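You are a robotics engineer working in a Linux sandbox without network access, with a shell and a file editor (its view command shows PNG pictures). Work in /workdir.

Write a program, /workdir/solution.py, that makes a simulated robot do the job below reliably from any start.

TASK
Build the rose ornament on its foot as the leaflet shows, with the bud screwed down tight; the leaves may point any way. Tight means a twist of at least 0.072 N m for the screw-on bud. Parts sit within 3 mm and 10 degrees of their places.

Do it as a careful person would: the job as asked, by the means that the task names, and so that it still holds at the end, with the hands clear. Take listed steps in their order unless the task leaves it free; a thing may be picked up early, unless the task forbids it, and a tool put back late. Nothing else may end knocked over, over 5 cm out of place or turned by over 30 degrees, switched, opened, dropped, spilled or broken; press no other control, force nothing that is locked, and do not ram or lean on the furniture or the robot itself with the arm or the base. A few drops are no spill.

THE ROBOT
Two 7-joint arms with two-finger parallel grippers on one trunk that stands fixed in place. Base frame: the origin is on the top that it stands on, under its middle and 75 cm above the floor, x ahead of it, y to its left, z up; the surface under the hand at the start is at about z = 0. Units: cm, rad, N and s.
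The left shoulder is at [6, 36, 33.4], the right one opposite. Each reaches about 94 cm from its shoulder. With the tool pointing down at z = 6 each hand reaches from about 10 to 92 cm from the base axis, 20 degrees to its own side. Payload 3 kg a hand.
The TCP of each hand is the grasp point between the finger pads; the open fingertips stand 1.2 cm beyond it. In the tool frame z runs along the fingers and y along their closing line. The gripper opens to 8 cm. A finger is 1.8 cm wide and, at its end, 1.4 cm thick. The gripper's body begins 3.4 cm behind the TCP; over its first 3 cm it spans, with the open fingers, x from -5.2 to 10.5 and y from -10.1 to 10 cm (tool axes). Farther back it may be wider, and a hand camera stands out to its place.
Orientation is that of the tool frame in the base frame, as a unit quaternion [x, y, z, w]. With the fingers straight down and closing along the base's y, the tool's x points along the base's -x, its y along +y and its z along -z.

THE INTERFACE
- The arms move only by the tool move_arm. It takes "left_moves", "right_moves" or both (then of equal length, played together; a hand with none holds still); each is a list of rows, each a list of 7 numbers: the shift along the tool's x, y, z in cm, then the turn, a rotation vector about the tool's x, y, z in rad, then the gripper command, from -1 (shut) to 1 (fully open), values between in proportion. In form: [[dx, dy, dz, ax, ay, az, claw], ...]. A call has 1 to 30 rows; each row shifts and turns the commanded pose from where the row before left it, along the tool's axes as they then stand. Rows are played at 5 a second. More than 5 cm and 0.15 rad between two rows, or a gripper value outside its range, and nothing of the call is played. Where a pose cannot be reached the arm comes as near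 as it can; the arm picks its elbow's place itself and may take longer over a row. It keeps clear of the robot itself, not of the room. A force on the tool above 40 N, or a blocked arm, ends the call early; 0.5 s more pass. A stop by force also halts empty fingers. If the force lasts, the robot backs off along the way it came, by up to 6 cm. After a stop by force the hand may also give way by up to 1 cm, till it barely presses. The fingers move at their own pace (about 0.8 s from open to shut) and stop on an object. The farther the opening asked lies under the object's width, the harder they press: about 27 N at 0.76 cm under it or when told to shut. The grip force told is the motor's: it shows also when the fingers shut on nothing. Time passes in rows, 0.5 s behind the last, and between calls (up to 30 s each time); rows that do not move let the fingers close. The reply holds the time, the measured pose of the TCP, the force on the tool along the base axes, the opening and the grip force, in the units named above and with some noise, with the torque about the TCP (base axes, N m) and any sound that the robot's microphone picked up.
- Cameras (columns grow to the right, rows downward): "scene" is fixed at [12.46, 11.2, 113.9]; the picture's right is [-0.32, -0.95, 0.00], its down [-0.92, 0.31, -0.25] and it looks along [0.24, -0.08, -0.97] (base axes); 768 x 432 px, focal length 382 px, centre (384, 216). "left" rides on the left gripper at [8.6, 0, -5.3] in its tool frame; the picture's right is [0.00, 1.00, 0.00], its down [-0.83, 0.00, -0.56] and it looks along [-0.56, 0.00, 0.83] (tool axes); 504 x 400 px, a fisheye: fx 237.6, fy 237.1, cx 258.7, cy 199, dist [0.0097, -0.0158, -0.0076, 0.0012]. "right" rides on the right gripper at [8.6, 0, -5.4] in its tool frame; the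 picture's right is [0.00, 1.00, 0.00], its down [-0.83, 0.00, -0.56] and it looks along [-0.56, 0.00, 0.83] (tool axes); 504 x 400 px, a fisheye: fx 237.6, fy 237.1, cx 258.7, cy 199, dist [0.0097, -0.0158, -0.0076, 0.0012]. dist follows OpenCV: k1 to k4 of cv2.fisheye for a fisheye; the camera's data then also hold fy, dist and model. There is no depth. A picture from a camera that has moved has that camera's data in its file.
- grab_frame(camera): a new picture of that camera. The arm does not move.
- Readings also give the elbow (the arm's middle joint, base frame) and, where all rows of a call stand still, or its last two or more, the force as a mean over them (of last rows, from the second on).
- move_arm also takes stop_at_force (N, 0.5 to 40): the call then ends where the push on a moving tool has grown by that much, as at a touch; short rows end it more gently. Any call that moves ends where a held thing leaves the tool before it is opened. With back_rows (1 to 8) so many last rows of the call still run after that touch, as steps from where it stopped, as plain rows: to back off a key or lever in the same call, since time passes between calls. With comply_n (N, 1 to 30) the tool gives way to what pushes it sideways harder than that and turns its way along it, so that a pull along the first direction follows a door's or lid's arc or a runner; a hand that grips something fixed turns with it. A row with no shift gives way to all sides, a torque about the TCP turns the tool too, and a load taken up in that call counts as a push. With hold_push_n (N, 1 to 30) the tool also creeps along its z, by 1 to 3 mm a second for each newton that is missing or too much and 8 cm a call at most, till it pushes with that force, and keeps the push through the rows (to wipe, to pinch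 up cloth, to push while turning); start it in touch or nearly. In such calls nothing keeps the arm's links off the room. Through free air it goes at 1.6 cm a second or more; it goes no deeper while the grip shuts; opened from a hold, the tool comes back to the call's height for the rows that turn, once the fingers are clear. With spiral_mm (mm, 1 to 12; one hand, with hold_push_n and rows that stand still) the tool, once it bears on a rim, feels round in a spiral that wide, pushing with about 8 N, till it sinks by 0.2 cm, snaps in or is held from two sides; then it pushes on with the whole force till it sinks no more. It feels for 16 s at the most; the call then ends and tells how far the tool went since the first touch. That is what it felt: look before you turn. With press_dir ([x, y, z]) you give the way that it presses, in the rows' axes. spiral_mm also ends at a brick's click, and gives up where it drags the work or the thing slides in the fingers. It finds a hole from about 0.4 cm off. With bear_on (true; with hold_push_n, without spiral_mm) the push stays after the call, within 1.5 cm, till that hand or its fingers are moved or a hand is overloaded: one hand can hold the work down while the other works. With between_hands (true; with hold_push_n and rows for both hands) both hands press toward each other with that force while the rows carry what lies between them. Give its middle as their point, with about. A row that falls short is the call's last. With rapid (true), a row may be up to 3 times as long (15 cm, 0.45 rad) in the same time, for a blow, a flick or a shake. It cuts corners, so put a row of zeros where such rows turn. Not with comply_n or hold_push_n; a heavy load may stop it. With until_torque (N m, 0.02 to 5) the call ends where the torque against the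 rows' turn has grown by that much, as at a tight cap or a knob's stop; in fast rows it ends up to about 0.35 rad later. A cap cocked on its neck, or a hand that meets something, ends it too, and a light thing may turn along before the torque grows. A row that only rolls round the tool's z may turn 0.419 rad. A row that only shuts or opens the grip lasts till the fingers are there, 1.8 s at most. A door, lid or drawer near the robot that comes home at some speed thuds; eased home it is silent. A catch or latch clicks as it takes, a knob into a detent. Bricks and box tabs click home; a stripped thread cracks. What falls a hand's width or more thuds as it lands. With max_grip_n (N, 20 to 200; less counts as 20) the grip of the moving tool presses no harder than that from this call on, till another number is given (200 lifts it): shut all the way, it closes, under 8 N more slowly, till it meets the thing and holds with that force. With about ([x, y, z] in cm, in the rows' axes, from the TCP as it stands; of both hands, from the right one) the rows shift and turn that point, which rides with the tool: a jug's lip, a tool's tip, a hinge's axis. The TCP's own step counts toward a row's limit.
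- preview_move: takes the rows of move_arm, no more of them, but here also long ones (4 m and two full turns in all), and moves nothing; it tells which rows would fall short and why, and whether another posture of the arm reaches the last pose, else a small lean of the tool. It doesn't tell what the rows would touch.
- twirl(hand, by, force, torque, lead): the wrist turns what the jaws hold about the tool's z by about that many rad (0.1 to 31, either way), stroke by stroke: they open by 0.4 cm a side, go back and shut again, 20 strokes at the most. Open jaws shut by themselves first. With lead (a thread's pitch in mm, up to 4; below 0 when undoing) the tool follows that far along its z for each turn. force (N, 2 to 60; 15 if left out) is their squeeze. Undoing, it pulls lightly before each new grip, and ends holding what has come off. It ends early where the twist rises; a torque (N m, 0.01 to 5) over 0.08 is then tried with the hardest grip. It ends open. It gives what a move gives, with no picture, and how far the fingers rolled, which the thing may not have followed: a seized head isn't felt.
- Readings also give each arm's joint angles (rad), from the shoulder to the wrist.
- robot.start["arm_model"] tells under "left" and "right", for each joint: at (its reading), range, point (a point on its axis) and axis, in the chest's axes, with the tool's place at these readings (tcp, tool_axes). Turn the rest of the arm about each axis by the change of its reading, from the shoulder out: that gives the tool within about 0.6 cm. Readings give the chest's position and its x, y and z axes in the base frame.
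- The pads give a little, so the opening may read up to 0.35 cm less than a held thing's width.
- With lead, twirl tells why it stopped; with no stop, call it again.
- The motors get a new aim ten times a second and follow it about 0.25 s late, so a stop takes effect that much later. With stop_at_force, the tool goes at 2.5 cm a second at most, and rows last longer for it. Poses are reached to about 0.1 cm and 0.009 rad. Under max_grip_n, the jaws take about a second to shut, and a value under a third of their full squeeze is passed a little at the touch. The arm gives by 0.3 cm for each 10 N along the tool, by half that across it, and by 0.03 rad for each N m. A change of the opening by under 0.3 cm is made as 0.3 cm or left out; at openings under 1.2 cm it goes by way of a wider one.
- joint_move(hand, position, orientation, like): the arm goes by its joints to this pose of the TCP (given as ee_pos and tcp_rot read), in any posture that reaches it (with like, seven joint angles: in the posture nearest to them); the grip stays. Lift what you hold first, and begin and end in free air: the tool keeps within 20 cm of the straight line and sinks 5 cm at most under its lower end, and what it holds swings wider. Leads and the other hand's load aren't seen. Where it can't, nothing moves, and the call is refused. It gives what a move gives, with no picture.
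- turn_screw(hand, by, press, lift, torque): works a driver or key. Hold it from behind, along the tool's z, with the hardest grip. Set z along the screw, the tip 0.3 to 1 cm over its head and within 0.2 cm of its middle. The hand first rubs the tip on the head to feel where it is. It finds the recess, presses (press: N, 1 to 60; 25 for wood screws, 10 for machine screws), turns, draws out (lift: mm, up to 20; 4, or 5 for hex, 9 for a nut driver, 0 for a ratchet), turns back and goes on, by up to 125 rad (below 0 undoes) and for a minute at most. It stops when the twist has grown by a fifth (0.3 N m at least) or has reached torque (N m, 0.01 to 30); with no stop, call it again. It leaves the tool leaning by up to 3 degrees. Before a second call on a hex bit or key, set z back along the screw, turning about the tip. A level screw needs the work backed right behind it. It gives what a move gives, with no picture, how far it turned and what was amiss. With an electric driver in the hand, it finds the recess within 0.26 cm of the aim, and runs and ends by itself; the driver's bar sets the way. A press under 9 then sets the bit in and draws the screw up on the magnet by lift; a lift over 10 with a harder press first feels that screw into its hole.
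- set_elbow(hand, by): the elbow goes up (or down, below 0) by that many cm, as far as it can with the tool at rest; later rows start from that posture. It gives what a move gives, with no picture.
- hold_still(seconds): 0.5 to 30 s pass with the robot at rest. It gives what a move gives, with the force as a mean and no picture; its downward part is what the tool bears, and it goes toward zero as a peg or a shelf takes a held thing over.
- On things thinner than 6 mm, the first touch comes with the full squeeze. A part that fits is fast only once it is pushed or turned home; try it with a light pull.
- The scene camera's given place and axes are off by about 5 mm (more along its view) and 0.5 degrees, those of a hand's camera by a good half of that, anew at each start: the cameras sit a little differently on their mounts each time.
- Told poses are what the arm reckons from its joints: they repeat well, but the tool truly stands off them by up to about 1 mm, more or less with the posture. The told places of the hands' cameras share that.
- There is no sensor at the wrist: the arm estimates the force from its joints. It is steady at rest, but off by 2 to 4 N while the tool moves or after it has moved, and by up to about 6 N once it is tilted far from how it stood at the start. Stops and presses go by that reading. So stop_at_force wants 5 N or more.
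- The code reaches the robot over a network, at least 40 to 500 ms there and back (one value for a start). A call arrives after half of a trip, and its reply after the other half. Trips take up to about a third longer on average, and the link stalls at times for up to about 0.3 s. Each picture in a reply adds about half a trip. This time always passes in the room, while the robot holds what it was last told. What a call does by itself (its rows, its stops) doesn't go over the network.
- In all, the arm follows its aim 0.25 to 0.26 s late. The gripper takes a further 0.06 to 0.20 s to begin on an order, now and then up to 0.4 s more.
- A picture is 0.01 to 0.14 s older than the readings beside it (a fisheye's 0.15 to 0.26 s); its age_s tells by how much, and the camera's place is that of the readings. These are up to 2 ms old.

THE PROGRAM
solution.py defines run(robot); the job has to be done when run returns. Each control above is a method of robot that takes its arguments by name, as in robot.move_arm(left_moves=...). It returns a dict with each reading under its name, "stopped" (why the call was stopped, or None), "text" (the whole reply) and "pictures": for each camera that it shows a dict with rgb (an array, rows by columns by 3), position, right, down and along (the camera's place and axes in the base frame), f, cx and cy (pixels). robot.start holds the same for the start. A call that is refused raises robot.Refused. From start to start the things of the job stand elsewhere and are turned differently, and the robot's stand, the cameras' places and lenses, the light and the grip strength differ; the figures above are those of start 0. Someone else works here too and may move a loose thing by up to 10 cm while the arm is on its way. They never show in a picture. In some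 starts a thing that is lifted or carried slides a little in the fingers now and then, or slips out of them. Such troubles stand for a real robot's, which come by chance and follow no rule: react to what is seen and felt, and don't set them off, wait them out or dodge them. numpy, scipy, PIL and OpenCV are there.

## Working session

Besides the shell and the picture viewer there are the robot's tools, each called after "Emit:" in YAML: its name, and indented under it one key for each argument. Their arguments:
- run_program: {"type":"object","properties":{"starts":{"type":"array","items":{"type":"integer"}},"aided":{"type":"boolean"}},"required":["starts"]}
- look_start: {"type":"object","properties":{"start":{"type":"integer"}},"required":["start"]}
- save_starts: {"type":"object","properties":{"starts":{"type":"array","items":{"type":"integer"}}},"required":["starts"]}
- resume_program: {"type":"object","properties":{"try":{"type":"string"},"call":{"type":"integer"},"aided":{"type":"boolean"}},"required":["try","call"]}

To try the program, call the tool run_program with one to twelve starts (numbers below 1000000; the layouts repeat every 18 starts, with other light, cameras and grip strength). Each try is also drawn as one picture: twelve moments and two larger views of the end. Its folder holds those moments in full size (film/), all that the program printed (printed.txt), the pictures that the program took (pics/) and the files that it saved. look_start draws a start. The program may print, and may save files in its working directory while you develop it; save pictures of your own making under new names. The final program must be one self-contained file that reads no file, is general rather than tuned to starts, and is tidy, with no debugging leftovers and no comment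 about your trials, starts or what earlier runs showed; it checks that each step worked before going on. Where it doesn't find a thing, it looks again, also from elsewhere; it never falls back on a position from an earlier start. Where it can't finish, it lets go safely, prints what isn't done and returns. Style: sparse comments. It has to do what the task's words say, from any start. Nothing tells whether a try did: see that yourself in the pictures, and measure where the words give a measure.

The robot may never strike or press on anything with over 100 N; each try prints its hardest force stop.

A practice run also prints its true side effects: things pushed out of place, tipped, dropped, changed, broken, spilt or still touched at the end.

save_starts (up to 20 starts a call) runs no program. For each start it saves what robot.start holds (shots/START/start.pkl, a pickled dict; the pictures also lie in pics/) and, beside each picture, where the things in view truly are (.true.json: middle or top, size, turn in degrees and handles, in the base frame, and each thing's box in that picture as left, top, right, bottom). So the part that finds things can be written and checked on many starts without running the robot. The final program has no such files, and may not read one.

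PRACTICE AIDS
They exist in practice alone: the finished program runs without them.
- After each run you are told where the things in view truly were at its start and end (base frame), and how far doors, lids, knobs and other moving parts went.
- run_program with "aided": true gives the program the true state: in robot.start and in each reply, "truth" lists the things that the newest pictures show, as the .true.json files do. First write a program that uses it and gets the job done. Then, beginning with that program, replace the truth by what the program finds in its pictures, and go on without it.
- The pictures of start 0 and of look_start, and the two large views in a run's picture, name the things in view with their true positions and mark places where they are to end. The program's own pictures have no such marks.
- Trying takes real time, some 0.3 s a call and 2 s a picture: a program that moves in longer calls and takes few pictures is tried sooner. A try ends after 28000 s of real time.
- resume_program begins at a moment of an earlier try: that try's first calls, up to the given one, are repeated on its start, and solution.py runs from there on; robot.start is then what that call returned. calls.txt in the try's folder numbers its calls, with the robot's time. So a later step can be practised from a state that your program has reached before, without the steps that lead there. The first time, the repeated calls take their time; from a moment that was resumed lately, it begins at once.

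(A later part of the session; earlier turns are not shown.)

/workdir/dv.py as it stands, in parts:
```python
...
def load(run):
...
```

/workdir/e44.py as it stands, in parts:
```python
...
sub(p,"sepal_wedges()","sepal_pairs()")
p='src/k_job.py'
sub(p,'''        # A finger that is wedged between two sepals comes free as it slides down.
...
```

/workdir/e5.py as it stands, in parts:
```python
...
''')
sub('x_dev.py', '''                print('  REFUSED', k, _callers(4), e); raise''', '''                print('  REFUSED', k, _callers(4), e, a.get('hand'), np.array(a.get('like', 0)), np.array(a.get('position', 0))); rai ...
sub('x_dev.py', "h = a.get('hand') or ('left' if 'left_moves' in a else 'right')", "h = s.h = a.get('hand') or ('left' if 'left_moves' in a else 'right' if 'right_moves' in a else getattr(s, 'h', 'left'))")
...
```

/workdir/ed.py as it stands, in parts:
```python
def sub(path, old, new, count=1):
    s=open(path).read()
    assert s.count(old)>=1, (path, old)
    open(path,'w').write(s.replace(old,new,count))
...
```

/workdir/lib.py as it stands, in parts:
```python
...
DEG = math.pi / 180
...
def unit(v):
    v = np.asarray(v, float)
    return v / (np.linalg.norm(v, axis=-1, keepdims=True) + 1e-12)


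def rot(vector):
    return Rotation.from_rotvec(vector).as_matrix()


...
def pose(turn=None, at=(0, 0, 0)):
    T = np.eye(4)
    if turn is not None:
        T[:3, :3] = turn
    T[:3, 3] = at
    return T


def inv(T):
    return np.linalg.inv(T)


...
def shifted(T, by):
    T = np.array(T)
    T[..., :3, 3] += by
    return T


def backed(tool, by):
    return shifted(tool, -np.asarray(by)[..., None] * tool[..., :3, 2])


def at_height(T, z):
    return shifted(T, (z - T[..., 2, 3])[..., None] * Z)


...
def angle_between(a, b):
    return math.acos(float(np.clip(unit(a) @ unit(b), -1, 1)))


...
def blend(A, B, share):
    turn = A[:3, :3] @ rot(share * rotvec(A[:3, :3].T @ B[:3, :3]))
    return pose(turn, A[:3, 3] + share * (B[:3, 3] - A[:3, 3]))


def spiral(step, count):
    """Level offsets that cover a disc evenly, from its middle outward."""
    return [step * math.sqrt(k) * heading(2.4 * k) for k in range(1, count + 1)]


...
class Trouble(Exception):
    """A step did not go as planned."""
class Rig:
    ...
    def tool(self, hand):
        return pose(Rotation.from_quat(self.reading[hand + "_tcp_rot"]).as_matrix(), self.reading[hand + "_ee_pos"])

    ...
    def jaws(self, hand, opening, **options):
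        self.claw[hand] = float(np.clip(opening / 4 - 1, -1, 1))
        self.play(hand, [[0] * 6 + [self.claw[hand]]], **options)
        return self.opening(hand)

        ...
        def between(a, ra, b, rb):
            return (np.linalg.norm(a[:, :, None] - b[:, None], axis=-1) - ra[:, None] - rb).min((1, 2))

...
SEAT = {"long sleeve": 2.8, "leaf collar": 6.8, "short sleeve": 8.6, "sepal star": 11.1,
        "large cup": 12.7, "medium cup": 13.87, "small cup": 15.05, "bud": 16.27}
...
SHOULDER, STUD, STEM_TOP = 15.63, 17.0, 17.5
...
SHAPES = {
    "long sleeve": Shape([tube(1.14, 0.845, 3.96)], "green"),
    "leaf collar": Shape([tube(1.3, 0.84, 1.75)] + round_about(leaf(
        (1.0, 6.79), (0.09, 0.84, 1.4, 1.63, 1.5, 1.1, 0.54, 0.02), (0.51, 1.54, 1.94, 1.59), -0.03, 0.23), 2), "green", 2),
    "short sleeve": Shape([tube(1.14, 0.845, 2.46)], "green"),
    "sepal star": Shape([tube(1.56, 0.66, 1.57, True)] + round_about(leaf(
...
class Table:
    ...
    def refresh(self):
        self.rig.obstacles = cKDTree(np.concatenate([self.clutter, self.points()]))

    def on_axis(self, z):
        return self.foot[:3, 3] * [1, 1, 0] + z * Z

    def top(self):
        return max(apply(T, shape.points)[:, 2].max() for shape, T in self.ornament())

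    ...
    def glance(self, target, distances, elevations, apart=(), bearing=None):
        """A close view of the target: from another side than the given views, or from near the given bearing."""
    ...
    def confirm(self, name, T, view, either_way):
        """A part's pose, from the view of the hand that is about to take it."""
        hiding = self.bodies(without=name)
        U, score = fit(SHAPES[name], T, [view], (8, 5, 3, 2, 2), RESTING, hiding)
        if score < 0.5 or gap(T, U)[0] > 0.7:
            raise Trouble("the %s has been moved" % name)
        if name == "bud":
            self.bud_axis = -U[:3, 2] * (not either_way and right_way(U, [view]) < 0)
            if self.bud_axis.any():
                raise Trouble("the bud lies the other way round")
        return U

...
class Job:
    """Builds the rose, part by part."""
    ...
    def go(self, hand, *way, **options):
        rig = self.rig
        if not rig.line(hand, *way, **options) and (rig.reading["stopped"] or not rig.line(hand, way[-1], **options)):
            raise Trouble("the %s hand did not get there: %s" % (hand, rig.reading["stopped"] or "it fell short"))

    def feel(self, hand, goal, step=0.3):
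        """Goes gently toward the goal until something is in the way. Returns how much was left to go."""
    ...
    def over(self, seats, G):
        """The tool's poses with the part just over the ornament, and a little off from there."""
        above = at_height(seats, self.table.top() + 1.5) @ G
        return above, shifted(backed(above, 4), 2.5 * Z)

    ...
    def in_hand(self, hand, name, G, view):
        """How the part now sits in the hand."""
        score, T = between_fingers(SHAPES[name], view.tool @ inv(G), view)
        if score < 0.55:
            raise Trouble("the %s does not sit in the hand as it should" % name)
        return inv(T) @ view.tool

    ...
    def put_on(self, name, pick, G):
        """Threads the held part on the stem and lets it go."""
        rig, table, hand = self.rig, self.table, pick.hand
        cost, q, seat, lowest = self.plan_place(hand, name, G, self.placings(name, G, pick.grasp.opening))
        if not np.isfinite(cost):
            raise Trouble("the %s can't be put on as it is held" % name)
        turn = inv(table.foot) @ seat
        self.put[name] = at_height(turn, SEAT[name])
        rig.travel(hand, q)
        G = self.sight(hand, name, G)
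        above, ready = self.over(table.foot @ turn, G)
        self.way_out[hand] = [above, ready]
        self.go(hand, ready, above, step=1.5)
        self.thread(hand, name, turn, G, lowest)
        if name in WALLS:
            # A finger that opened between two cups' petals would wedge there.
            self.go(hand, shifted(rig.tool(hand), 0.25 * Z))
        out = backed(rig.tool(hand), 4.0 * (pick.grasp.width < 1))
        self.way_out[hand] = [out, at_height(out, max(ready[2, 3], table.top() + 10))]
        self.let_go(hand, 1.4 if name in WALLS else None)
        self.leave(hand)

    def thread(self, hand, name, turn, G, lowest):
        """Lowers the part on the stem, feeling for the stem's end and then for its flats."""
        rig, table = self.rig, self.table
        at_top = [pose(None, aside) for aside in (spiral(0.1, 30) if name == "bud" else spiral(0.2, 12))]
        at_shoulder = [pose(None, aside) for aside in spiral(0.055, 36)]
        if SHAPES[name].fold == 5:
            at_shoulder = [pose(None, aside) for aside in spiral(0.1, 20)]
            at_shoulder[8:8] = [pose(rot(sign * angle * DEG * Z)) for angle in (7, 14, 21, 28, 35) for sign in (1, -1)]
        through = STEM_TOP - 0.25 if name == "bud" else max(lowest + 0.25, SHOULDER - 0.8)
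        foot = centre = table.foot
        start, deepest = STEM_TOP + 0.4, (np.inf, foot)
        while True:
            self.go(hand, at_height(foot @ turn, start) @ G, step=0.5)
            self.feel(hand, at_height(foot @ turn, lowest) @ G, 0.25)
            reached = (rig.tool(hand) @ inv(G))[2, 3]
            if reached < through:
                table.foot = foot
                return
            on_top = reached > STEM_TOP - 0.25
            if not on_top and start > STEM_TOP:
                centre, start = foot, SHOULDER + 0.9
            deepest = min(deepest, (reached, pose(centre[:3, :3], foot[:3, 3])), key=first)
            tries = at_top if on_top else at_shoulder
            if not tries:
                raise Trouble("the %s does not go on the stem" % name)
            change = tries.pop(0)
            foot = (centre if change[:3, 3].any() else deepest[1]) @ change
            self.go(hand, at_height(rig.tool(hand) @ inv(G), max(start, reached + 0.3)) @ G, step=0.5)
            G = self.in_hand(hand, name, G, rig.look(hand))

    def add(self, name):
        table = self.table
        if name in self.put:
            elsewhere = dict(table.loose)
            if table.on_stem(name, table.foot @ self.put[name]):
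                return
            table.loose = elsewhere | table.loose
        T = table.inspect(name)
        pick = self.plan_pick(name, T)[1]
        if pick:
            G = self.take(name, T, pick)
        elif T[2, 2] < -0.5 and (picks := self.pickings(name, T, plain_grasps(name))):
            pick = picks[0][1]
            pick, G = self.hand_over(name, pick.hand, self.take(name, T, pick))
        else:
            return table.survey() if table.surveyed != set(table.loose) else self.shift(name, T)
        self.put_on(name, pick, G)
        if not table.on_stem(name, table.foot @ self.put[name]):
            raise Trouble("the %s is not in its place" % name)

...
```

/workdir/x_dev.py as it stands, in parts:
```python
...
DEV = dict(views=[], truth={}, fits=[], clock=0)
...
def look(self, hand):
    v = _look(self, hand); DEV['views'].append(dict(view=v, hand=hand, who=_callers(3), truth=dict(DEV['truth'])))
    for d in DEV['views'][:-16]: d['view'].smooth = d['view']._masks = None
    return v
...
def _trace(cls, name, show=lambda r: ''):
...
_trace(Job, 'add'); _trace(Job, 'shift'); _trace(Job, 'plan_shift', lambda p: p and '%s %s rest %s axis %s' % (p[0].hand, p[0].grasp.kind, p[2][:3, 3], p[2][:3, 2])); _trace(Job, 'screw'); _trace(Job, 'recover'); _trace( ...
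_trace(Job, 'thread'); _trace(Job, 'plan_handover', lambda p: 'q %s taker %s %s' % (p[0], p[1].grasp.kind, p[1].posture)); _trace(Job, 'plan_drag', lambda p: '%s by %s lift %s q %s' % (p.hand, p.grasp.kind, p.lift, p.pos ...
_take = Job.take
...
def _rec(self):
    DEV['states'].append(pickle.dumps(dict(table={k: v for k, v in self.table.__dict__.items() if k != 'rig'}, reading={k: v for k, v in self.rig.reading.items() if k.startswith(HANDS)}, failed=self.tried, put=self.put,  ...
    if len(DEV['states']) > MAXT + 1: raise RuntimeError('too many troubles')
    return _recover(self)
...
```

```bash
cd /workdir; cat src/e_shape.py src/h_survey.py
```

```text
KINDS = {"crimson": "pink"}


def lathe(profile, sides=20, bore=None):
    """A surface of revolution from (radius, z) points; those within bore become a pentagon's flats."""
    angle = np.linspace(0, 2 * math.pi, sides + 1)
    rings = []
    for r, z in profile:
        if bore is not None and r <= bore:
            side = np.floor(angle / FIFTH + 1e-9)
            share = (angle / FIFTH - side)[:, None]
            a, b = (np.column_stack([np.cos(k * FIFTH), np.sin(k * FIFTH)]) for k in (side, side + 1))
            ring = r / math.cos(FIFTH / 2) * (a + share * (b - a))
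        else:
            ring = r * np.column_stack([np.cos(angle), np.sin(angle)])
        rings.append(np.column_stack([ring, np.full(sides + 1, z)]))
    return np.array(rings)


def tube(outer, inner, height, keyed=False):
    return lathe([(inner, 0), (outer, 0), (outer, height), (inner, height), (inner, 0)], 20, inner if keyed else None)


def leaf(reach, widths, heights, sag, thickness):
    """A leaf along x, as a flat tube round its midrib."""
    across = np.array([0, 0.6, 1, 1, 0.6, 0, -0.6, -1, -1, -0.6, 0])
    lower = np.array([0, 0, 0, 1, 1, 1, 1, 1, 0, 0, 0])
    x = np.linspace(*reach, len(widths))[:, None]
    y = np.array(widths)[:, None] * across
    z = np.polyval(np.polyfit(np.linspace(*reach, len(heights)), heights, len(heights) - 1), x)
    return np.stack(np.broadcast_arrays(x, y, z - sag * y * y - thickness * lower), -1)[:, ::-1]


def wall(curve, t):
    """Points (radius, z) and outward normals on a cup's wall, a cubic Bezier curve."""
    c, t = np.reshape(curve, (4, 2)), np.asarray(t, float)[..., None]
    point = (1 - t) ** 3 * c[0] + 3 * t * (1 - t) ** 2 * c[1] + 3 * t * t * (1 - t) * c[2] + t ** 3 * c[3]
    along = unit((1 - t) ** 2 * (c[1] - c[0]) + 2 * t * (1 - t) * (c[2] - c[1]) + t * t * (c[3] - c[2]))
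    return point, along[..., ::-1] * [1, -1]


def petal(curve, outline, cupping, spiral, thickness):
    """A petal along x: up its outer face and down its inner one."""
    v = np.array([-1, -0.88, -0.66, -0.35, 0, 0.35, 0.66, 0.88, 1])
    top = np.array([*outline[::-1], 1, *outline])
    t = np.array([0, 0.25, 0.45, 0.65, 0.83, 1, 1, 0.83, 0.65, 0.45, 0.25, 0])[:, None] * top
    point, normal = wall(curve, t)
    point = point + normal * (thickness * np.repeat([0.5, -0.5], 6))[:, None, None]
    radius = point[..., 0] + t * (spiral * v - cupping * v * v)
    angle = v * (FIFTH / 2 + 0.02)
    return np.stack([radius * np.cos(angle), radius * np.sin(angle), point[..., 1]], -1)


def round_about(patch, count, start=0.0):
    return [patch @ rot((start + 2 * math.pi * k / count) * Z).T for k in range(count)]


class Shape:
    """A triangle mesh made of grids of points, with the edges that a camera can see on it."""

    def __init__(self, patches, colour, fold=0):
        self.patches, self.colour, self.fold = patches, colour, fold
        points, faces = [], []
        for patch in patches:
            flat = patch.reshape(-1, 3)
            same = np.array([min(near) for near in cKDTree(flat).query_ball_point(flat, 1e-6)])
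            index = (same + sum(map(len, points))).reshape(patch.shape[:2])
            a, b, c, d = index[:-1, :-1], index[:-1, 1:], index[1:, 1:], index[1:, :-1]
            faces += [np.stack(corners, -1).reshape(-1, 3) for corners in ((a, b, c), (a, c, d))]
            points.append(flat)
        self.points, faces = np.concatenate(points), np.concatenate(faces)
        corner = self.points[faces]
        normals = np.cross(corner[:, 1] - corner[:, 0], corner[:, 2] - corner[:, 0])
        area = np.linalg.norm(normals, axis=1) / 2
        self.faces, self.normals, area = faces[area > 1e-7], unit(normals[area > 1e-7]), area[area > 1e-7]
        sides = {}
        for i, face in enumerate(self.faces.tolist()):
            for k in range(3):
                sides.setdefault(tuple(sorted((face[k], face[k - 1]))), []).append(i)
        ends = np.array([edge for edge, both in sides.items() if len(both) == 2])
        pairs = np.array([both for both in sides.values() if len(both) == 2])
        bend = np.einsum("ij,ij->i", self.normals[pairs[:, 0]], self.normals[pairs[:, 1]])
        ends, pairs, bend = (a[bend < 0.99999] for a in (ends, pairs, bend))
        length = np.linalg.norm(self.points[ends[:, 0]] - self.points[ends[:, 1]], axis=1)
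        cuts = np.maximum(1, np.round(length / 0.3)).astype(int)
        which = np.repeat(np.arange(len(ends)), cuts)
        self.ends, self.pairs, self.sharp = ends[which], pairs[which], bend[which] < 0.2
        self.share = np.concatenate([(np.arange(n) + 0.5) / n for n in cuts])[:, None]
        self.length = (length / cuts)[which]
        self.marks = self.marks_on(self.points)
        self.telling = (np.hypot(*self.marks[:, :2].T) > 0.9) | (colour is None)
        self.along = unit(self.points[self.ends[:, 1]] - self.points[self.ends[:, 0]])
        self.middle = np.array([0, 0, (self.points[:, 2].min() + self.points[:, 2].max()) / 2])
        self.radius = np.linalg.norm(self.points - self.middle, axis=1).max()
        rng = np.random.default_rng(0)
        picked = rng.choice(len(area), int(40 * area.sum()), p=area / area.sum())
        cloud = np.einsum("nk,nkj->nj", rng.dirichlet([1, 1, 1], len(picked)), self.points[self.faces[picked]])
        cloud = np.concatenate([self.marks[self.sharp], cloud])
        self.cloud = cloud[np.sort(np.unique(np.round(cloud / 0.3), axis=0, return_index=True)[1])]

    def marks_on(self, points):
        return points[self.ends[:, 0]] * (1 - self.share) + points[self.ends[:, 1]] * self.share

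    def meets(self, T, eye, rays):
        toward = apply(T, [self.middle])[0] - eye
        return bool((np.linalg.norm(np.cross(rays, toward), axis=1) < self.radius).any())

    def depth(self, eye, rays):
        """How far each ray from the eye goes till it meets the shape."""
        corner = self.points[self.faces] - eye
        height = np.einsum("ij,ij->i", corner[:, 0], self.normals)
        front = height < 0
        corner, rays = corner[front].astype(np.float32), rays.astype(np.float32)
        hit = np.ones((len(rays), len(corner)), bool)
        for k in range(3):
            hit &= rays @ np.cross(corner[:, k], corner[:, k - 1] - corner[:, k]).T >= 0
        ray, face = np.nonzero(hit)
        out = np.full(len(rays), np.inf)
        slope = np.einsum("ij,ij->i", rays[ray], self.normals[front][face])
        np.minimum.at(out, ray, height[front][face] / np.minimum(slope, -1e-9))
        return out

    def edges(self, view, T, inner, hiding=()):
        """The marks on visible edges: their pixels and normals, which of them have to show, how much each
        should stand against another colour, and their weights. Close by, finer edges count and colours less."""
        eye = apply(inv(T), [view.eye])[0]
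        close = inner and np.linalg.norm(eye - self.middle) < 16
        facing = np.einsum("nkj,nj->nk", self.normals[self.pairs], eye - self.marks) > 0
        rim = facing[:, 0] != facing[:, 1]
        index = np.flatnonzero(rim | (self.sharp & facing[:, 0]) if inner else rim)
        points = apply(T, self.marks[index])
        seen = view.sees(points) & (self.telling[index] | close)
        index, points = index[seen], points[seen]
        pixels = view.project(points)
        tangent = (view.project(points + 0.01 * self.along[index] @ T[:3, :3].T) - pixels) / 0.01
        normal = unit(tangent[:, ::-1] * [1, -1])
        faces = self.faces[self.pairs[index, facing[index, 1].astype(int)]]
        toward = view.project(apply(T, self.points[faces].mean(1))) - pixels
        normal *= -np.sign(np.einsum("ij,ij->i", normal, toward))[:, None]
        rays = view.rays(pixels + 0.6 * normal)
        far = np.linalg.norm(points - view.eye, axis=1)
        behind = self.depth(eye, rays @ T[:3, :3]) - far
        outline = np.isinf(behind)
        keep = outline | (behind > np.where(rim[index], 0.4, -0.15)) if inner else outline.copy()
        contrast = outline.copy()
        for shape, U in hiding:
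            if not shape.meets(U, view.eye, rays):
                continue
            beyond = shape.depth(apply(inv(U), [view.eye])[0], rays @ U[:3, :3]) - far
            keep &= beyond > -0.15
            contrast &= np.isinf(beyond) | (KINDS.get(shape.colour, shape.colour) != KINDS.get(self.colour, self.colour))
        weight = np.minimum(1, np.linalg.norm(tangent, axis=1) * self.length[index] / 4)
        keep &= (weight > 0.03) & (contrast | inner)
        due = (outline | (rim[index] & close)) * np.where(contrast | close, 1, 0.4)
        return index[keep], pixels[keep], normal[keep], due[keep], contrast[keep] * (0.6 if close else 1), weight[keep]


CELL = 0.4


def lying_ways(name):
    """The ways in which a part may rest on the table: for each, how usual it is and its turns about the vertical."""
    fold = SHAPES[name].fold
    about_axis = np.arange(0, 2 * math.pi / fold, (24 if name in WALLS else 12) * DEG) if fold else [0.0]
    round_table = np.arange(0, 2 * math.pi if fold else math.pi, 18 * DEG)
    ways = [(0.0, 0, about_axis)]
    if name in WALLS:
        ways += [(0.1, 65, round_table), (0.1, 180, about_axis)]
    elif name == "leaf collar":
        ways += [(0.02, 90, round_table), (0.06, 180, about_axis)]
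    elif name == "sepal star":
        ways += [(0.06, 180, about_axis)]
    elif name != "foot":
        ways += [(0.0, 90, round_table)]
    return [(odd, [rot(yaw * Z) @ rot(tilt * DEG * X) for yaw in yaws]) for odd, tilt, yaws in ways]


def middle_of(name, T):
    return apply(T, [SHAPES[name].middle])[0]


def best_rest(name, T, views, reaches, hiding=()):
    """Settles a part from each of the turns about the vertical that look alike from afar."""
    shape, lying = SHAPES[name], abs(T[2, 2]) < 0.7
    yaws = (-24, 0, 24) if name in WALLS else (0, 45, 90, 135) if lying and name == "short sleeve" else (0,)
    starts = [nudged(T, shape.middle, np.array([0, 0, 0, 0, 0, yaw * DEG])) for yaw in yaws]
    return max((settle(shape, start, views, reaches, hiding) for start in starts), key=first)


class Survey:
    """What a set of views from above tells about the things on the table."""

    def __init__(self, views):
        self.views = views
        self.cells = lattice((-4, 74), (-70, 70), (0.2, 7.4), CELL)
        colours = ("green", "pink", "white", "wood")
        votes = np.zeros(self.cells.shape[:3] + (4,), np.float32)
        for view in views:
            masks = np.stack([view.mask(colour) for colour in colours], -1) * view.open_pixels()[..., None]
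            votes += sample(masks, view.project(self.cells))
        doubt = votes.sum(-1) * 0.25 + votes[..., 3] * 1.5 + 0.25
        self.hull = {colour: votes[..., i] / (0.75 * votes[..., i] + doubt) for i, colour in enumerate(colours[:3])}

    def guesses(self, name):
        """Poses in which the part would fill cells of its colour and have none round it."""
        shape = SHAPES[name]
        hull = np.pad(self.hull[KINDS.get(shape.colour, shape.colour)], ((22, 22), (22, 22), (0, 16)))
        near = np.argwhere(ndimage.maximum_filter(hull.max(2), 3) > 0.55)
        near = near[((near >= 22) & (near < np.array(hull.shape[:2]) - 22)).all(1)]
        if not len(near):
            return []
        strides = np.array([hull.shape[1] * hull.shape[2], hull.shape[2], 1])
        around = lattice((-8.4, 8.5), (-8.4, 8.5), (0, 0.1), CELL).reshape(-1, 3)
        found = []
        for odd, turns in lying_ways(name):
            scores, poses = [], []
            for turn in turns:
                T = pose(turn, -turn @ shape.middle)
                T[2, 3] += 0.6 * (name != "foot") - apply(T, shape.cloud)[:, 2].min()
                cloud = apply(T, shape.cloud)
                apart, nearest = cKDTree(cloud[:, :2]).query(around[:, :2])
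                ring = (around + cloud[nearest] * Z)[(apart > 0.7) & (apart < 1.2)]
                means = []
                for points in (cloud, ring):
                    points = points[::1 + len(points) // 70]
                    offsets = np.round((points - 0.2 * Z) / CELL).astype(int) @ strides
                    means.append(hull.ravel()[(near @ strides[:2])[:, None] + offsets].mean(1))
                scores.append(means[0] - means[1] - odd)
                poses.append(T)
            scores, places = np.array(scores), self.cells[near[:, 0] - 22, near[:, 1] - 22, 0] * [1, 1, 0]
            for _ in range(7):
                i, k = np.unravel_index(scores.argmax(), scores.shape)
                found.append((scores[i, k], odd, shifted(poses[i], places[k])))
                scores[:, np.linalg.norm(places - places[k], axis=1) < 3] = -1
        top = max(score for score, _, _ in found)
        return [guess for guess in found if guess[0] > max(0.3, top - 0.25)]

    def nearest_views(self, point, count=4):
        seeing = [view for view in self.views if view.sees(point[None], 0.5)[0]]
        return sorted(seeing, key=lambda view: np.linalg.norm(view.eye - point))[:count * (len(seeing) > 1)]

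    def find(self, names, hiding, refuted):
        """For each named part that is seen, the poses that it may have there, the likeliest first."""
        ranked, places, ways = [], [], {}
        for i, name in enumerate(names):
            for _, odd, T in self.guesses(name):
                score, T = best_rest(name, T, self.nearest_views(middle_of(name, T)), (5, 3, 2, 2), hiding)
                doubts = sum(n == name and np.linalg.norm(place - middle_of(name, T)) < 1.5 for n, place in refuted)
                ranked.append((score - odd / 2 - 0.1 * doubts, i, middle_of(name, T), odd, T))
        merits = np.zeros((len(names), len(ranked)))
        for score, i, middle, odd, T in sorted(ranked, key=first, reverse=True):
            k = next((k for k, place in enumerate(places) if np.linalg.norm(place - middle) < 2.2), len(places))
            places += [middle] * (k == len(places))
            merits[i, k] = max(merits[i, k], score - 0.56)
            ways.setdefault((i, k), []).append((odd, T))
        return {names[i]: ways[i, k] for i, k in zip(*linear_sum_assignment(-merits)) if merits[i, k] > 0}

    def uneven(self):
        """Places where the table's top is not plain: the edges of boards, and whatever lies there."""
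        places = lattice((20, 68), (-58, 59), (0.4, 0.5), 1.0)[:, :, 0]
        flat = places.reshape(-1, 3)
        seen = np.ma.masked_array([sample(tints(view.rgb) - view.table_tint, view.project(flat)) for view in self.views])
        seen[~np.array([view.sees(flat, 0.5) for view in self.views])] = np.ma.masked
        tint = np.ma.median(seen, 0).filled(9).reshape(places.shape[:2] + (2,))
        return places[(ndimage.morphological_gradient(tint, (3, 3, 1)).max(-1) > 0.06) | (tint[..., 0] > 8)]

    def clutter(self, known):
        """Points in whatever stands on the table, apart from the known points."""
        cells = lattice((-6, 84), (-78, 78), (1.5, 34), 1.0)
        free, hidden = np.zeros((2,) + cells.shape[:3], np.float32)
        for view in self.views:
            grey = np.log(view.smooth.sum(-1) + 60)
            plain = cv2.morphologyEx(grey, cv2.MORPH_GRADIENT, np.ones((3, 3))) < 0.15
            table = cv2.erode((plain & (view.mask("wood") > 0.5)).astype(np.float32), np.ones((5, 5)))
            depth = view.depth_of(known)
            shown = depth * cv2.dilate(view.mask("pink") + view.mask("green"), np.ones((7, 7))).round().clip(0, 1)
            maps = np.stack([table, depth == 0, shown], -1) * view.open_pixels()[..., None]
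            table, uncovered, shown = np.moveaxis(sample(maps, view.project(cells)), -1, 0)
            free += table + (np.linalg.norm(cells - view.eye, axis=-1) < shown - 1)
            hidden += uncovered
        unexplained = (hidden > 1.5) | (cKDTree(known).query(cells, distance_upper_bound=4)[0] > 4)
        filled = (free < 0.5) & unexplained
        return cells[ndimage.binary_dilation(np.logical_and.accumulate(filled, axis=2), iterations=2, mask=filled)]
```

```bash
cd /workdir; grep -h "left the tool" runs/0[2-4]*/log.txt | grep "^  call" | sed 's/F\[.*w/ w/' | cut -c1-130 | sort -k3 | uniq | head -50; cat x_flip.py
```

```text
  call 394 joint_move swing<reach<travel<put_on [ 33.79 -24.7   17.27]  w the measured one []
  call 359 joint_move swing<reach<travel<put_on [29.57 34.83 20.77]  w the measured one ['heard: thud']
  call 270 joint_move swing<reach<travel<put_on [29.78 16.2  20.44]  w the measured one ['heard: thud']
  call 375 joint_move swing<reach<travel<put_on [33.97  2.72 28.94]  w the measured one ['heard: thud']
  call 68 joint_move swing<reach<travel<put_on [36.15 21.68 18.77]  w the measured one ['heard: thud']
  call 356 move_arm play<line<feel<set_down [ 36.02 -26.3    5.7 ]  w the measured one []
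  call 279 move_arm play<line<feel<thread [24.82 -1.04 20.59]  w the measured one []
  call 365 move_arm play<line<go<put_on [26.94 -3.41 22.06]  w the measured one []
  call 361 move_arm play<line<go<take [ 36.2  -32.01  16.23]  w the measured one []
  call 385 move_arm play<line<go<take [29.51 34.97 14.95]  w the measured one ['heard: thud']
  call 493 move_arm play<line<go<take [32.18 20.59 13.98]  w the measured one []
  call 64 move_arm play<line<go<take [33.56 -2.51 12.62]  w the measured one []
  call 64 move_arm play<line<go<take [35.48 28.81 15.4 ]  w the measured one ['heard: thud']
  call 365 move_arm play<line<go<take [35.51 14.66 15.12]  w the measured one []
  call 106 move_arm play<line<go<take [35.54 28.74 12.82]  w the measured one []
  call 240 move_arm play<line<go<take [37.26 33.16 15.17]  w the measured one []
  call 365 move_arm play<line<go<take [38.37 19.76 11.9 ]  w the measured one []
  call 298 move_arm play<line<go<take [39.29 37.86  6.6 ]  w the measured one []
  call 551 move_arm play<line<go<take [40.5  29.58 12.79]  w the measured one []

FLIP = ['large cup']
_step = Job.step
def _flip(job, name):
    t, rig = job.table, job.rig
    T = t.inspect(name); p = job.plan_pick(name, T)[1]
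    G = job.take(name, T, p)
    best = (np.inf,)
    turns = Rotation.random(6000, random_state=1).as_matrix(); turns = turns[(turns[:, 2, 2] < -0.72) & (turns[:, 2, 2] > -0.85)]
    for (c, place), extra in itertools.product(t.free_places(name)[:2], (0, 3, 6)):
        U = np.array([pose(R, place - R @ SHAPES[name].middle) for R in turns]); U[:, 2, 3] += 0.2 - apply(U, SHAPES[name].points)[..., 2].min(1)
        up = np.maximum(0, 0.5 - hand_bottom(U @ G, 3)) + extra; tools = shifted(U @ G, up[:, None] * Z)
        q, f = rig.arms[p.hand].postures(shifted(tools, 6 * Z)); passed, good = rig.follow(p.hand, q, [tools])
        cost = np.where(f & good & (rig.working_room(p.hand, passed[:, -1]) > 0), rig.effort(p.hand, q) + c + up, np.inf); i = cost.argmin()
        best = min(best, (cost[i], q[i], tools[i], up[i], turns[i, 2, 2]), key=first)
    print('lay', best[0], best[3:])
    rig.travel(p.hand, best[1]); job.feel(p.hand, best[2]); job.let_go(p.hand, 5)
    job.go(p.hand, shifted(rig.tool(p.hand), -5 * rig.tool(p.hand)[:3, 2] * [1, 1, 0] + 2 * Z), step=0.7); job.go(p.hand, shifted(rig.tool(p.hand), 10 * Z))
def step(self, name):
    t = self.table
    while FLIP:
        n = FLIP.pop(0); print('FLIP', n); _flip(self, n); self.table.survey(); print(DEV['truth'][n], 'FLIPPED call', DEV['calls'])
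    n = 'large cup'
    if DEV['truth'][n]['tilt'] < 90: raise RuntimeError('not flipped')
    for i in range(3):
        T = t.inspect(n); p = self.pickings(n, T, plain_grasps(n))[0][1]; G = self.take(n, T, p)
        print('HELD', DEV['truth'][n], gap(G, p.grasp.tool))
        if i == 2: p, G = self.hand_over(n, p.hand, G); raise RuntimeError('enough')
        t.loose[n] = [(0, self.set_down(p.hand, self.held[p.hand].origin) @ inv(G))]; t.refresh()
Job.step = step
```

```bash
cd /workdir; cat src/d_rig.py; sed -n 60,130p src/c_cam.py
```

```text
MAST = np.array([[-2 - 0.2 * z, 0, z] for z in range(4, 110, 5)])


def joint_span(a, b):
    """How far two postures are apart; the wrist's joints count less."""
    return (np.abs(a - b) * [1, 1, 1, 1, 0.7, 0.7, 0.3]).max(-1)


class Trouble(Exception):
    """A step did not go as planned."""


class Rig:
    """The robot's two arms: readings, plain moves, and planned travel among what has been seen."""

    def __init__(self, robot):
        self.robot = robot
        self.reading = robot.start
        self.arms = {hand: Arm(robot.start, hand) for hand in HANDS}
        self.claw = dict.fromkeys(HANDS, 1.0)
        self.load = dict.fromkeys(HANDS)
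        self.table_tint = dict.fromkeys(HANDS)
        self.camera = {hand: inv(self.tool(hand)) @ told_pose(robot.start["pictures"][hand]) for hand in HANDS}
        self.obstacles = cKDTree([[0, 0, -50]])
        self.unreached = {hand: [] for hand in HANDS}

    def tool(self, hand):
        return pose(Rotation.from_quat(self.reading[hand + "_tcp_rot"]).as_matrix(), self.reading[hand + "_ee_pos"])

    def joints(self, hand):
        return np.array(self.reading[hand + "_joint angles"])

    def opening(self, hand):
        return self.reading[hand + "_grip_width"]

    def view(self, hand, reply):
        return View(reply["pictures"][hand], self.tool(hand), self.opening(hand), self.camera[hand], self.table_tint[hand])

    def pause(self):
        self.reading = self.robot.hold_still(seconds=0.5)

    def look(self, hand):
        self.pause()
        return self.view(hand, self.robot.grab_frame(camera=hand))

    def calibrate(self, hand, views):
        """Learns the camera's mount and the table's colour from views with open fingers."""
        places = lattice((14, 56), (-54, 54), (0, 1), 1).reshape(-1, 3)
        self.table_tint[hand] = commonest(np.concatenate(
            [sample(tints(view.rgb), view.project(places[view.sees(places, 0.5)])) for view in views]))
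        mount = mount_from_pads(views)
        self.camera[hand] = self.camera[hand] @ mount
        for view in views:
            view.T, view.table_tint = view.T @ mount, self.table_tint[hand]

    def play(self, hand, rows, **options):
        rows = [[float(v) for v in row] for row in rows]
        for i in range(0, len(rows), 30):
            self.reading = self.robot.move_arm(**{hand + "_moves": rows[i:i + 30]}, **options)
            if self.reading["stopped"]:
                return False
        return True

    def rows(self, hand, way, step):
        here, rows = self.tool(hand), []
        for goal in way:
            far, turn = gap(here, goal)
            n = max(1, math.ceil(far / step), math.ceil(turn / min(0.14, 0.05 * step + 0.02)))
            poses = [blend(here, goal, i / n) for i in range(n + 1)]
            for a, b in zip(poses, poses[1:]):
                d = inv(a) @ b
                rows.append([*d[:3, 3], *rotvec(d[:3, :3]), self.claw[hand]])
            here = goal
        return rows

    def line(self, hand, *way, step=3.0, **options):
        """Straight through the given poses. True if the last one was reached."""
        done = self.play(hand, self.rows(hand, way, step), **options)
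        far, turn = gap(self.tool(hand), way[-1])
        return done and far < 0.5 and turn < 0.05

    def jaws(self, hand, opening, **options):
        self.claw[hand] = float(np.clip(opening / 4 - 1, -1, 1))
        self.play(hand, [[0] * 6 + [self.claw[hand]]], **options)
        return self.opening(hand)

    def roll(self, hand, angle):
        """Rolls the tool about its z until the wrist's last joint reads the angle."""
        arm = self.arms[hand]
        by = (angle - self.joints(hand)[6]) * (arm.axis[6] @ arm.tool[:3, 2])
        self.line(hand, *(self.tool(hand) @ pose(rot(share * by * Z)) for share in (0.33, 0.67, 1)))

    def clearance(self, hand, q, beside=None, near_work=False):
        """The least gap of each posture to the table, what stands on it, and the robot with its other arm beside."""
        arm, twin = self.arms[hand], self.arms[other(hand)]
        balls, radius, link = arm.balls(q), arm.radius, arm.link
        if self.load[hand] is not None and not near_work:
            load = self.load[hand]
            balls = np.concatenate([balls, apply(arm.tool_at(q), load)], 1)
            radius, link = np.append(radius, np.full(len(load), 1.0)), np.append(link, np.full(len(load), 7))

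        def between(a, ra, b, rb):
            return (np.linalg.norm(a[:, :, None] - b[:, None], axis=-1) - ra[:, None] - rb).min((1, 2))

        far, near, moving = link >= 6, link <= 2, link >= 2
        others = twin.balls(self.joints(other(hand)) if beside is None else beside)
        base, links, wrist = (-1.5, 1.5, 0) if near_work else (0.5, 4.2, 3)
        gaps = [between(balls[:, far], radius[far], balls[:, near], (radius + base * (link == 0))[near])]
        gaps.append(between(balls[:, moving], (radius + wrist * (link == 6))[moving],
                            others, twin.radius + np.where(twin.link == 0, base, links)))
        gaps.append(between(balls[:, moving], radius[moving], MAST[None], np.full(len(MAST), 5.0)))
        outer = (link >= 3) & (link < 8 - near_work)
        gaps.append((balls[:, outer, 2] - radius[outer]).min(1) - 1)
        gaps.append((self.obstacles.query(balls[:, outer], distance_upper_bound=15)[0] - radius[outer]).min(1))
        return np.min(gaps, 0)

    def working_room(self, hand, q):
        return self.clearance(hand, q, self.rest(other(hand)), near_work=True)

    def follow(self, hand, q, way):
        """The postures that the arm passes when it goes from q straight through the poses."""
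        arm, passed, good = self.arms[hand], [], np.ones(len(q), bool)
        for goals in way:
            q, found = arm.solve(goals, q, rounds=7, relax=False)
            good &= found
            passed.append(q)
        return np.stack(passed, 1), good

    def stops(self, hand, ends):
        """Postures by which a way between two others may lead, and what speaks against each."""
        arm, rng = self.arms[hand], np.random.default_rng(0)
        stops = [ends, [self.rest(hand, ends[:, 6].mean())]]
        for q, T in zip(ends, arm.tool_at(ends)):
            out = unit((T[:3, 3] - arm.shoulder) * [1, 1, 0])
            tries = np.array([shifted(T, max(4, z - T[2, 3]) * Z + r * out) for z in (20, 32, 42) for r in (-10, 0, 10)])
            stops.append(arm.solve(tries, np.tile(q, (len(tries), 1)), rounds=20, relax=False)[0])
        chance = [q + rng.normal(0, spread, (40, 7)) for q, spread in zip([*ends, ends.mean(0)], (0.2, 0.2, 0.5))]
        stops, chance = np.concatenate(stops), np.clip(np.concatenate(chance), arm.low + 0.1, arm.high - 0.1)
        return np.concatenate([stops, chance]), np.repeat([0.2, 1.0], [len(stops), len(chance)])

    def route(self, hand, goal, barred=()):
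        """The stops on a short and clear way to the posture, or None."""
        ends = np.array([self.joints(hand), goal])
        spare = self.clearance(hand, ends) - 0.3

        def clear(q):
            good = self.clearance(hand, q) >= np.minimum(1.5, (spare + 4 * joint_span(q[:, None], ends)).min(1))
            return np.all([good] + [joint_span(q, middle) > reach for middle, reach in barred], 0)

        def free(a, b):
            return clear(np.linspace(a, b, 3 + int(np.abs(b - a).max() / 0.06))).all()

        if free(*ends):
            return [goal]
        stops, cost = self.stops(hand, ends)
        good = clear(stops) | (np.arange(len(stops)) < 2)
        stops, checked = stops[good], set()
        lengths = joint_span(stops[:, None], stops) + cost[good]
        for _ in range(400):
            far, before = dijkstra(lengths, indices=0, return_predecessors=True)
            if not np.isfinite(far[1]):
                break
            way = [1]
            while way[0] != 0:
                way.insert(0, before[way[0]])
            for leg in set(zip(way, way[1:])) - checked:
                checked.add(leg)
                if not free(*stops[list(leg)]):
                    lengths[leg] = np.inf
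            if np.isfinite(lengths[way[:-1], way[1:]]).all():
                return stops[way[1:]]
        return None

    def rest(self, hand, roll=None):
        return np.array([0.0, -0.7, 0, 1.8, 0, 1.4, self.joints(hand)[6] if roll is None else roll])

    def swing(self, hand, q):
        T = self.arms[hand].tool_at(q)[0]
        self.reading = self.robot.joint_move(hand=hand, position=T[:3, 3].tolist(), like=q.tolist(),
                                             orientation=Rotation.from_matrix(T[:3, :3]).as_quat().tolist())
        if self.reading["stopped"]:
            raise Trouble("the %s arm was stopped: %s" % (hand, self.reading["stopped"]))

    def reach(self, hand, goal):
        """By the joints to a posture, on a way that is clear. False if there is none."""
        barred = []
        while len(barred) < 3 and (way := self.route(hand, goal, barred)) is not None:
            try:
                for stop in way:
                    here = self.joints(hand)
                    for q in np.linspace(here, stop, math.ceil(joint_span(here, stop) / 0.7 + 1e-6) + 1)[1:]:
                        self.swing(hand, q)
                return True
            except self.robot.Refused:
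                barred.append(((self.joints(hand) + q) / 2, 0.3 * joint_span(self.joints(hand), q)))
        self.unreached[hand].append(goal)
        return False

    def travel(self, hand, goal):
        if not self.reach(hand, goal):
            raise Trouble("there is no clear way for the %s arm" % hand)

    def resting(self, hand):
        return np.abs(self.joints(hand) - self.rest(hand)).max() < 0.25

    def use(self, hand):
        """Gives this hand the room: the other one goes to rest."""
        if not self.resting(other(hand)):
            self.travel(other(hand), self.rest(other(hand)))

    def aim(self, hand, target, eye, ahead):
        """The tool's pose with which its camera, at eye, has the target in the middle and the fingers ahead."""
        return pose(frame(np.subtract(target, eye), ahead), eye) @ inv(self.camera[hand])

    def effort(self, hand, q, least=0.5):
        """What speaks against each posture: strained joints, little room, a long way or none."""
        room = self.clearance(hand, q, self.rest(other(hand)))
        cost = self.arms[hand].strain(q) + 0.15 * joint_span(q, self.joints(hand)) + np.interp(room, (0, 3, 5.5), (1.5, 0.5, 0))
        cost += sum(4 * (joint_span(q, goal) < 0.3) for goal in self.unreached[hand])
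        return np.where(room > least, cost, np.inf)
    @property
    def eye(self):
        return self.T[:3, 3]

    def _spread(self, theta):
        k, t = self.dist, theta * theta
        return 1 + t * (k[0] + t * (k[1] + t * (k[2] + t * k[3])))

    def project(self, points):
        c = (np.asarray(points, float) - self.eye) @ self.T[:3, :3]
        r = np.hypot(c[..., 0], c[..., 1]) + 1e-9
        theta = np.arctan2(r, c[..., 2])
        scale = theta * self._spread(np.minimum(theta, 1.3)) / r
        return self.middle + self.focal * c[..., :2] * scale[..., None]

    def rays(self, pixels):
        d = (np.asarray(pixels, float) - self.middle) / self.focal
        r = np.linalg.norm(d, axis=-1) + 1e-9
        theta = r
        for _ in range(4):
            theta = r / self._spread(theta)
        local = np.concatenate([d * (np.sin(theta) / r)[..., None], np.cos(theta)[..., None]], -1)
        return local @ self.T[:3, :3].T

    def on_level(self, pixels, z):
        rays = self.rays(pixels)
        return self.eye + rays * ((z - self.eye[2]) / np.minimum(rays[..., 2], -1e-3))[..., None]

    def framed(self, pixels):
        inside = ((pixels > 3) & (pixels < self.size - 4)).all(-1)
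        return inside & (np.linalg.norm(pixels - self.middle, axis=-1) < 0.99 * self.focal[0])

    def sees(self, points, margin=0.12):
        """Which points are in the picture and not behind the camera's own hand."""
        back = inv(self.tool)
        eye, local = apply(back, [self.eye])[0], apply(back, points)
        boxes = np.concatenate([finger_boxes(self.opening), [[[-3.2, -10.3, -12], [2.2, 10.3, -3.6]]]])
        way = local - eye
        way[np.abs(way) < 1e-9] = 1e-9
        a = (boxes[:, 0] - margin - eye) / way[:, None]
        b = (boxes[:, 1] + margin - eye) / way[:, None]
        enter, leave = np.minimum(a, b).max(-1), np.maximum(a, b).min(-1)
        return self.framed(self.project(points)) & ~((enter < leave) & (enter < 1) & (leave > 0)).any(1)

    def mask(self, colour):
        """How much each pixel has the named colour, judged against the table's own."""
        if not self._masks:
            red, blue = np.moveaxis(tints(self.rgb) - self.table_tint, -1, 0)
            purple, pale = 0.8 * red + 0.6 * blue, 0.8 * blue - 0.6 * red
            lit = ramp(self.smooth.max(-1), 10, 22)
            plain = ramp(-np.abs(purple), -0.13, -0.08)
            pink = ramp(blue + 0.33 * red, 0.12, 0.21) * ramp(red, 0.06, 0.16) * lit
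            self._masks = {"green": ramp(-purple, 0.13, 0.29) * lit,
                           "pink": pink,
                           "crimson": pink * ramp(purple, 0.3, 0.6),
                           "white": plain * ramp(pale, 0.05, 0.13) * ramp(self.smooth.max(-1), 50, 70),
                           "wood": plain * ramp(-pale, -0.07, -0.03) * lit}
        return self._masks[colour]

    def open_pixels(self):
        """One where the picture shows the room and not the camera's own hand."""
        pixels = np.stack(np.meshgrid(*(np.arange(1.5, n, 4) for n in self.size)), -1)
        seen = self.sees(self.eye + 30 * self.rays(pixels.reshape(-1, 2)), 0.35).reshape(pixels.shape[:2])
        return cv2.resize(cv2.erode(seen.astype(np.float32), np.ones((3, 3))), tuple(map(int, self.size)))

    def depth_of(self, points):
        """How far off the nearest of the points is in each pixel; zero where there is none."""
        image, far = np.zeros(self.rgb.shape[:2], np.float32), np.linalg.norm(points - self.eye, axis=1)
        for pixel, d in sorted(zip(self.project(points), far), key=itemgetter(1), reverse=True):
            cv2.circle(image, tuple(map(int, pixel.round())), int(3.5 + 0.4 * self.focal[0] / d), float(d), -1)
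        return image
```

```bash
cd /workdir; cp -r src src_048; cat src/a_geo.py | sed -n 1,110p; cat mk.sh ed.py
```

```text
import itertools
import math
from collections import Counter, namedtuple
from contextlib import suppress
from operator import itemgetter

import cv2
import numpy as np
from scipy import ndimage
from scipy.optimize import linear_sum_assignment
from scipy.sparse.csgraph import dijkstra
from scipy.spatial import cKDTree
from scipy.spatial.transform import Rotation

X, Y, Z = np.eye(3)
DEG = math.pi / 180
FIFTH = 2 * math.pi / 5
HANDS = ("left", "right")
first = itemgetter(0)


def other(hand):
    return HANDS[hand == "left"]


def unit(v):
    v = np.asarray(v, float)
    return v / (np.linalg.norm(v, axis=-1, keepdims=True) + 1e-12)


def rot(vector):
    return Rotation.from_rotvec(vector).as_matrix()


def rotvec(matrix):
    return Rotation.from_matrix(matrix).as_rotvec()


def pose(turn=None, at=(0, 0, 0)):
    T = np.eye(4)
    if turn is not None:
        T[:3, :3] = turn
    T[:3, 3] = at
    return T


def inv(T):
    return np.linalg.inv(T)


def apply(T, points):
    return np.asarray(points, float) @ np.swapaxes(T[..., :3, :3], -1, -2) + T[..., None, :3, 3]


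def shifted(T, by):
    T = np.array(T)
    T[..., :3, 3] += by
    return T


def backed(tool, by):
    return shifted(tool, -np.asarray(by)[..., None] * tool[..., :3, 2])


def at_height(T, z):
    return shifted(T, (z - T[..., 2, 3])[..., None] * Z)


def frame(z, y):
    """Axes with the given z, and y as near to the given one as can be."""
    z = unit(z)
    x = unit(np.cross(y, z))
    return np.column_stack([x, np.cross(z, x), z])


def heading(angle):
    return np.array([math.cos(angle), math.sin(angle), 0.0])


def yaw_of(T):
    return math.atan2(T[1, 0], T[0, 0])


def angle_between(a, b):
    return math.acos(float(np.clip(unit(a) @ unit(b), -1, 1)))


def wrap(angle, period=2 * math.pi):
    return (angle + period / 2) % period - period / 2


def gap(A, B):
    return np.linalg.norm(A[:3, 3] - B[:3, 3]), np.linalg.norm(rotvec(A[:3, :3].T @ B[:3, :3]))


def blend(A, B, share):
    turn = A[:3, :3] @ rot(share * rotvec(A[:3, :3].T @ B[:3, :3]))
    return pose(turn, A[:3, 3] + share * (B[:3, 3] - A[:3, 3]))


def spiral(step, count):
    """Level offsets that cover a disc evenly, from its middle outward."""
    return [step * math.sqrt(k) * heading(2.4 * k) for k in range(1, count + 1)]


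def lattice(x, y, z, step):
    return np.stack(np.meshgrid(*(np.arange(*ends, step, dtype=np.float32) for ends in (x, y, z)), indexing="ij"), -1)
cat src/[a-z]_*.py > lib.py
def sub(path, old, new, count=1):
    s=open(path).read()
    assert s.count(old)>=1, (path, old)
    open(path,'w').write(s.replace(old,new,count))
def between(path, a, b, new):
    s=open(path).read(); i=s.index(a); j=s.index(b,i) if b else len(s)
    open(path,'w').write(s[:i]+new+s[j:])
```

```bash
cd /workdir; cat > e1.py <<'E'
from ed import *
p='src/k_job.py'
sub(p,'''        self.thread(hand, name, turn, G, lowest)
''','''        if name == "bud":
            self.stand(hand, turn, G)
        else:
            self.thread(hand, name, turn, G, lowest)
''')
between(p,'    def thread(','    def add(','''    def thread(self, hand, name, turn, G, lowest):
        """Lowers the part on the stem, feeling for the stem's end and then for its flats."""
        rig, table = self.rig, self.table
        at_top = [pose(None, aside) for aside in spiral(0.2, 12)]
        at_shoulder = [pose(None, aside) for aside in spiral(0.055, 36)]
        if SHAPES[name].fold == 5:
            at_shoulder = [pose(None, aside) for aside in spiral(0.1, 20)]
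            at_shoulder[8:8] = [pose(rot(sign * angle * DEG * Z)) for angle in (7, 14, 21, 28, 35) for sign in (1, -1)]
        foot = centre = table.foot
        start, deepest = STEM_TOP + 0.4, (np.inf, foot)
        while True:
            self.go(hand, at_height(foot @ turn, start) @ G, step=0.5)
            if self.feel(hand, at_height(foot @ turn, lowest) @ G, 0.25) > 0.25:
                with suppress(Trouble):
                    G = self.in_hand(hand, name, G, rig.look(hand))
            T = rig.tool(hand) @ inv(G)
            reached = T[2, 3]
            if reached < max(lowest + 0.25, SHOULDER - 1.2) and angle_between(T[:3, 2], Z) < 6 * DEG:
                table.foot = foot
                return
            on_top = reached > STEM_TOP - 0.25
            if not on_top and start > STEM_TOP:
                centre, start = foot, SHOULDER + 0.9
            deepest = min(deepest, (reached, pose(centre[:3, :3], foot[:3, 3])), key=first)
            tries = at_top if on_top else at_shoulder
            if not tries:
                raise Trouble("the %s does not go on the stem" % name)
            change = tries.pop(0)
            foot = (centre if change[:3, 3].any() else deepest[1]) @ change
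            self.go(hand, at_height(T, max(start, reached + 0.3)) @ G, step=0.5)
            G = self.in_hand(hand, name, G, rig.look(hand))

    def stand(self, hand, turn, G):
        """Stands the bud on the stud. It sinks lower there than at the first touch, which is with its rim."""
        rig, table, heights = self.rig, self.table, []
        for aside in [0.5 * unit(rig.tool(hand)[:3, 1] * [1, 1, 0]), np.zeros(3), *spiral(0.1, 30)]:
            seat = shifted(table.foot, aside) @ turn
            self.go(hand, at_height(seat, STEM_TOP + 0.6) @ G, step=0.5)
            self.feel(hand, at_height(seat, STUD - 0.5) @ G, 0.25)
            heights.append(rig.tool(hand)[2, 3])
            if heights[-1] < heights[0] - 0.25 and (rig.tool(hand) @ inv(G))[2, 3] < STEM_TOP - 0.1:
                table.foot = shifted(table.foot, aside)
                return
            self.go(hand, shifted(rig.tool(hand), 0.6 * Z), step=0.5)
            G = self.in_hand(hand, "bud", G, rig.look(hand))
        raise Trouble("the bud does not go on the stud")

''')
sub('x_dev.py',"_trace(Job, 'thread');","_trace(Job, 'thread'); _trace(Job, 'stand');")
E
python3 e1.py
cat > x_drop.py <<'E'

import os, re
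START = int(re.search(r'start(\d+)', os.getcwd()).group(1)) if re.search(r'start(\d+)', os.getcwd()) else 0
RNG = np.random.default_rng(START)
DROP = list(SEAT)[(3, 5, 6, 7, 4, 5, 6, 7, 0, 5, 6, 7)[START % 12]:]
print('cwd', os.getcwd())
_sight = Job.sight
def sight(self, hand, name, G):
    G = _sight(self, hand, name, G)
    if name in DROP:
        DROP.remove(name); rig, t = self.rig, self.table
        above, ready = self.over(t.foot @ at_height(self.put[name], 0), G)
        goal = shifted(blend(above, ready, RNG.uniform(0, 0.7)), RNG.normal(0, 0.5, 3) * [1, 1, 0])
        self.way_out[hand] = [ready]
        self.go(hand, ready, goal, step=1.5)
        print('DROP', name, (goal @ inv(G))[:3, 3] - t.on_axis(0))
        rig.jaws(hand, self.held[hand].opening + 1); rig.jaws(hand, self.held[hand].opening + 1); self.held[hand] = rig.load[hand] = None
        self.go(hand, shifted(backed(goal, 4), 3 * Z)); self.way_out[hand] = ()
        v = rig.look(hand); tr = DEV['truth'][name]
        t.loose[name] = [(0, at_height(t.foot, t.top() - 1))]; t.refresh()
        views = []
        for k in range(5):
            views.append(t.glance(t.on_axis(SEAT[name] + 3), (20, 24, 28), (30, 42) if k < 3 else (55, 68), apart=views[:3] if k < 3 else views[3:]))
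        tr = DEV['truth'][name]
        print('DROPPED', name, np.array(tr['centre']) - t.on_axis(0), tr['tilt'], 'views', len(DEV['views']) - 5, 'state', len(DEV['states']))
        del t.loose[name]; t.refresh()
        if ABORT and tr['centre'][2] > 6.5 and (tr['tilt'] > 3): 
            _rec(self); raise RuntimeError('stranded')
        raise Trouble('dropped')
    return G
Job.sight = sight
ABORT = True
MAXT = 14
E
./mk.sh; cat lib.py x_dev.py x_drop.py > solution.py; python3 -c "import solution"
```

```text
cwd /workdir
```

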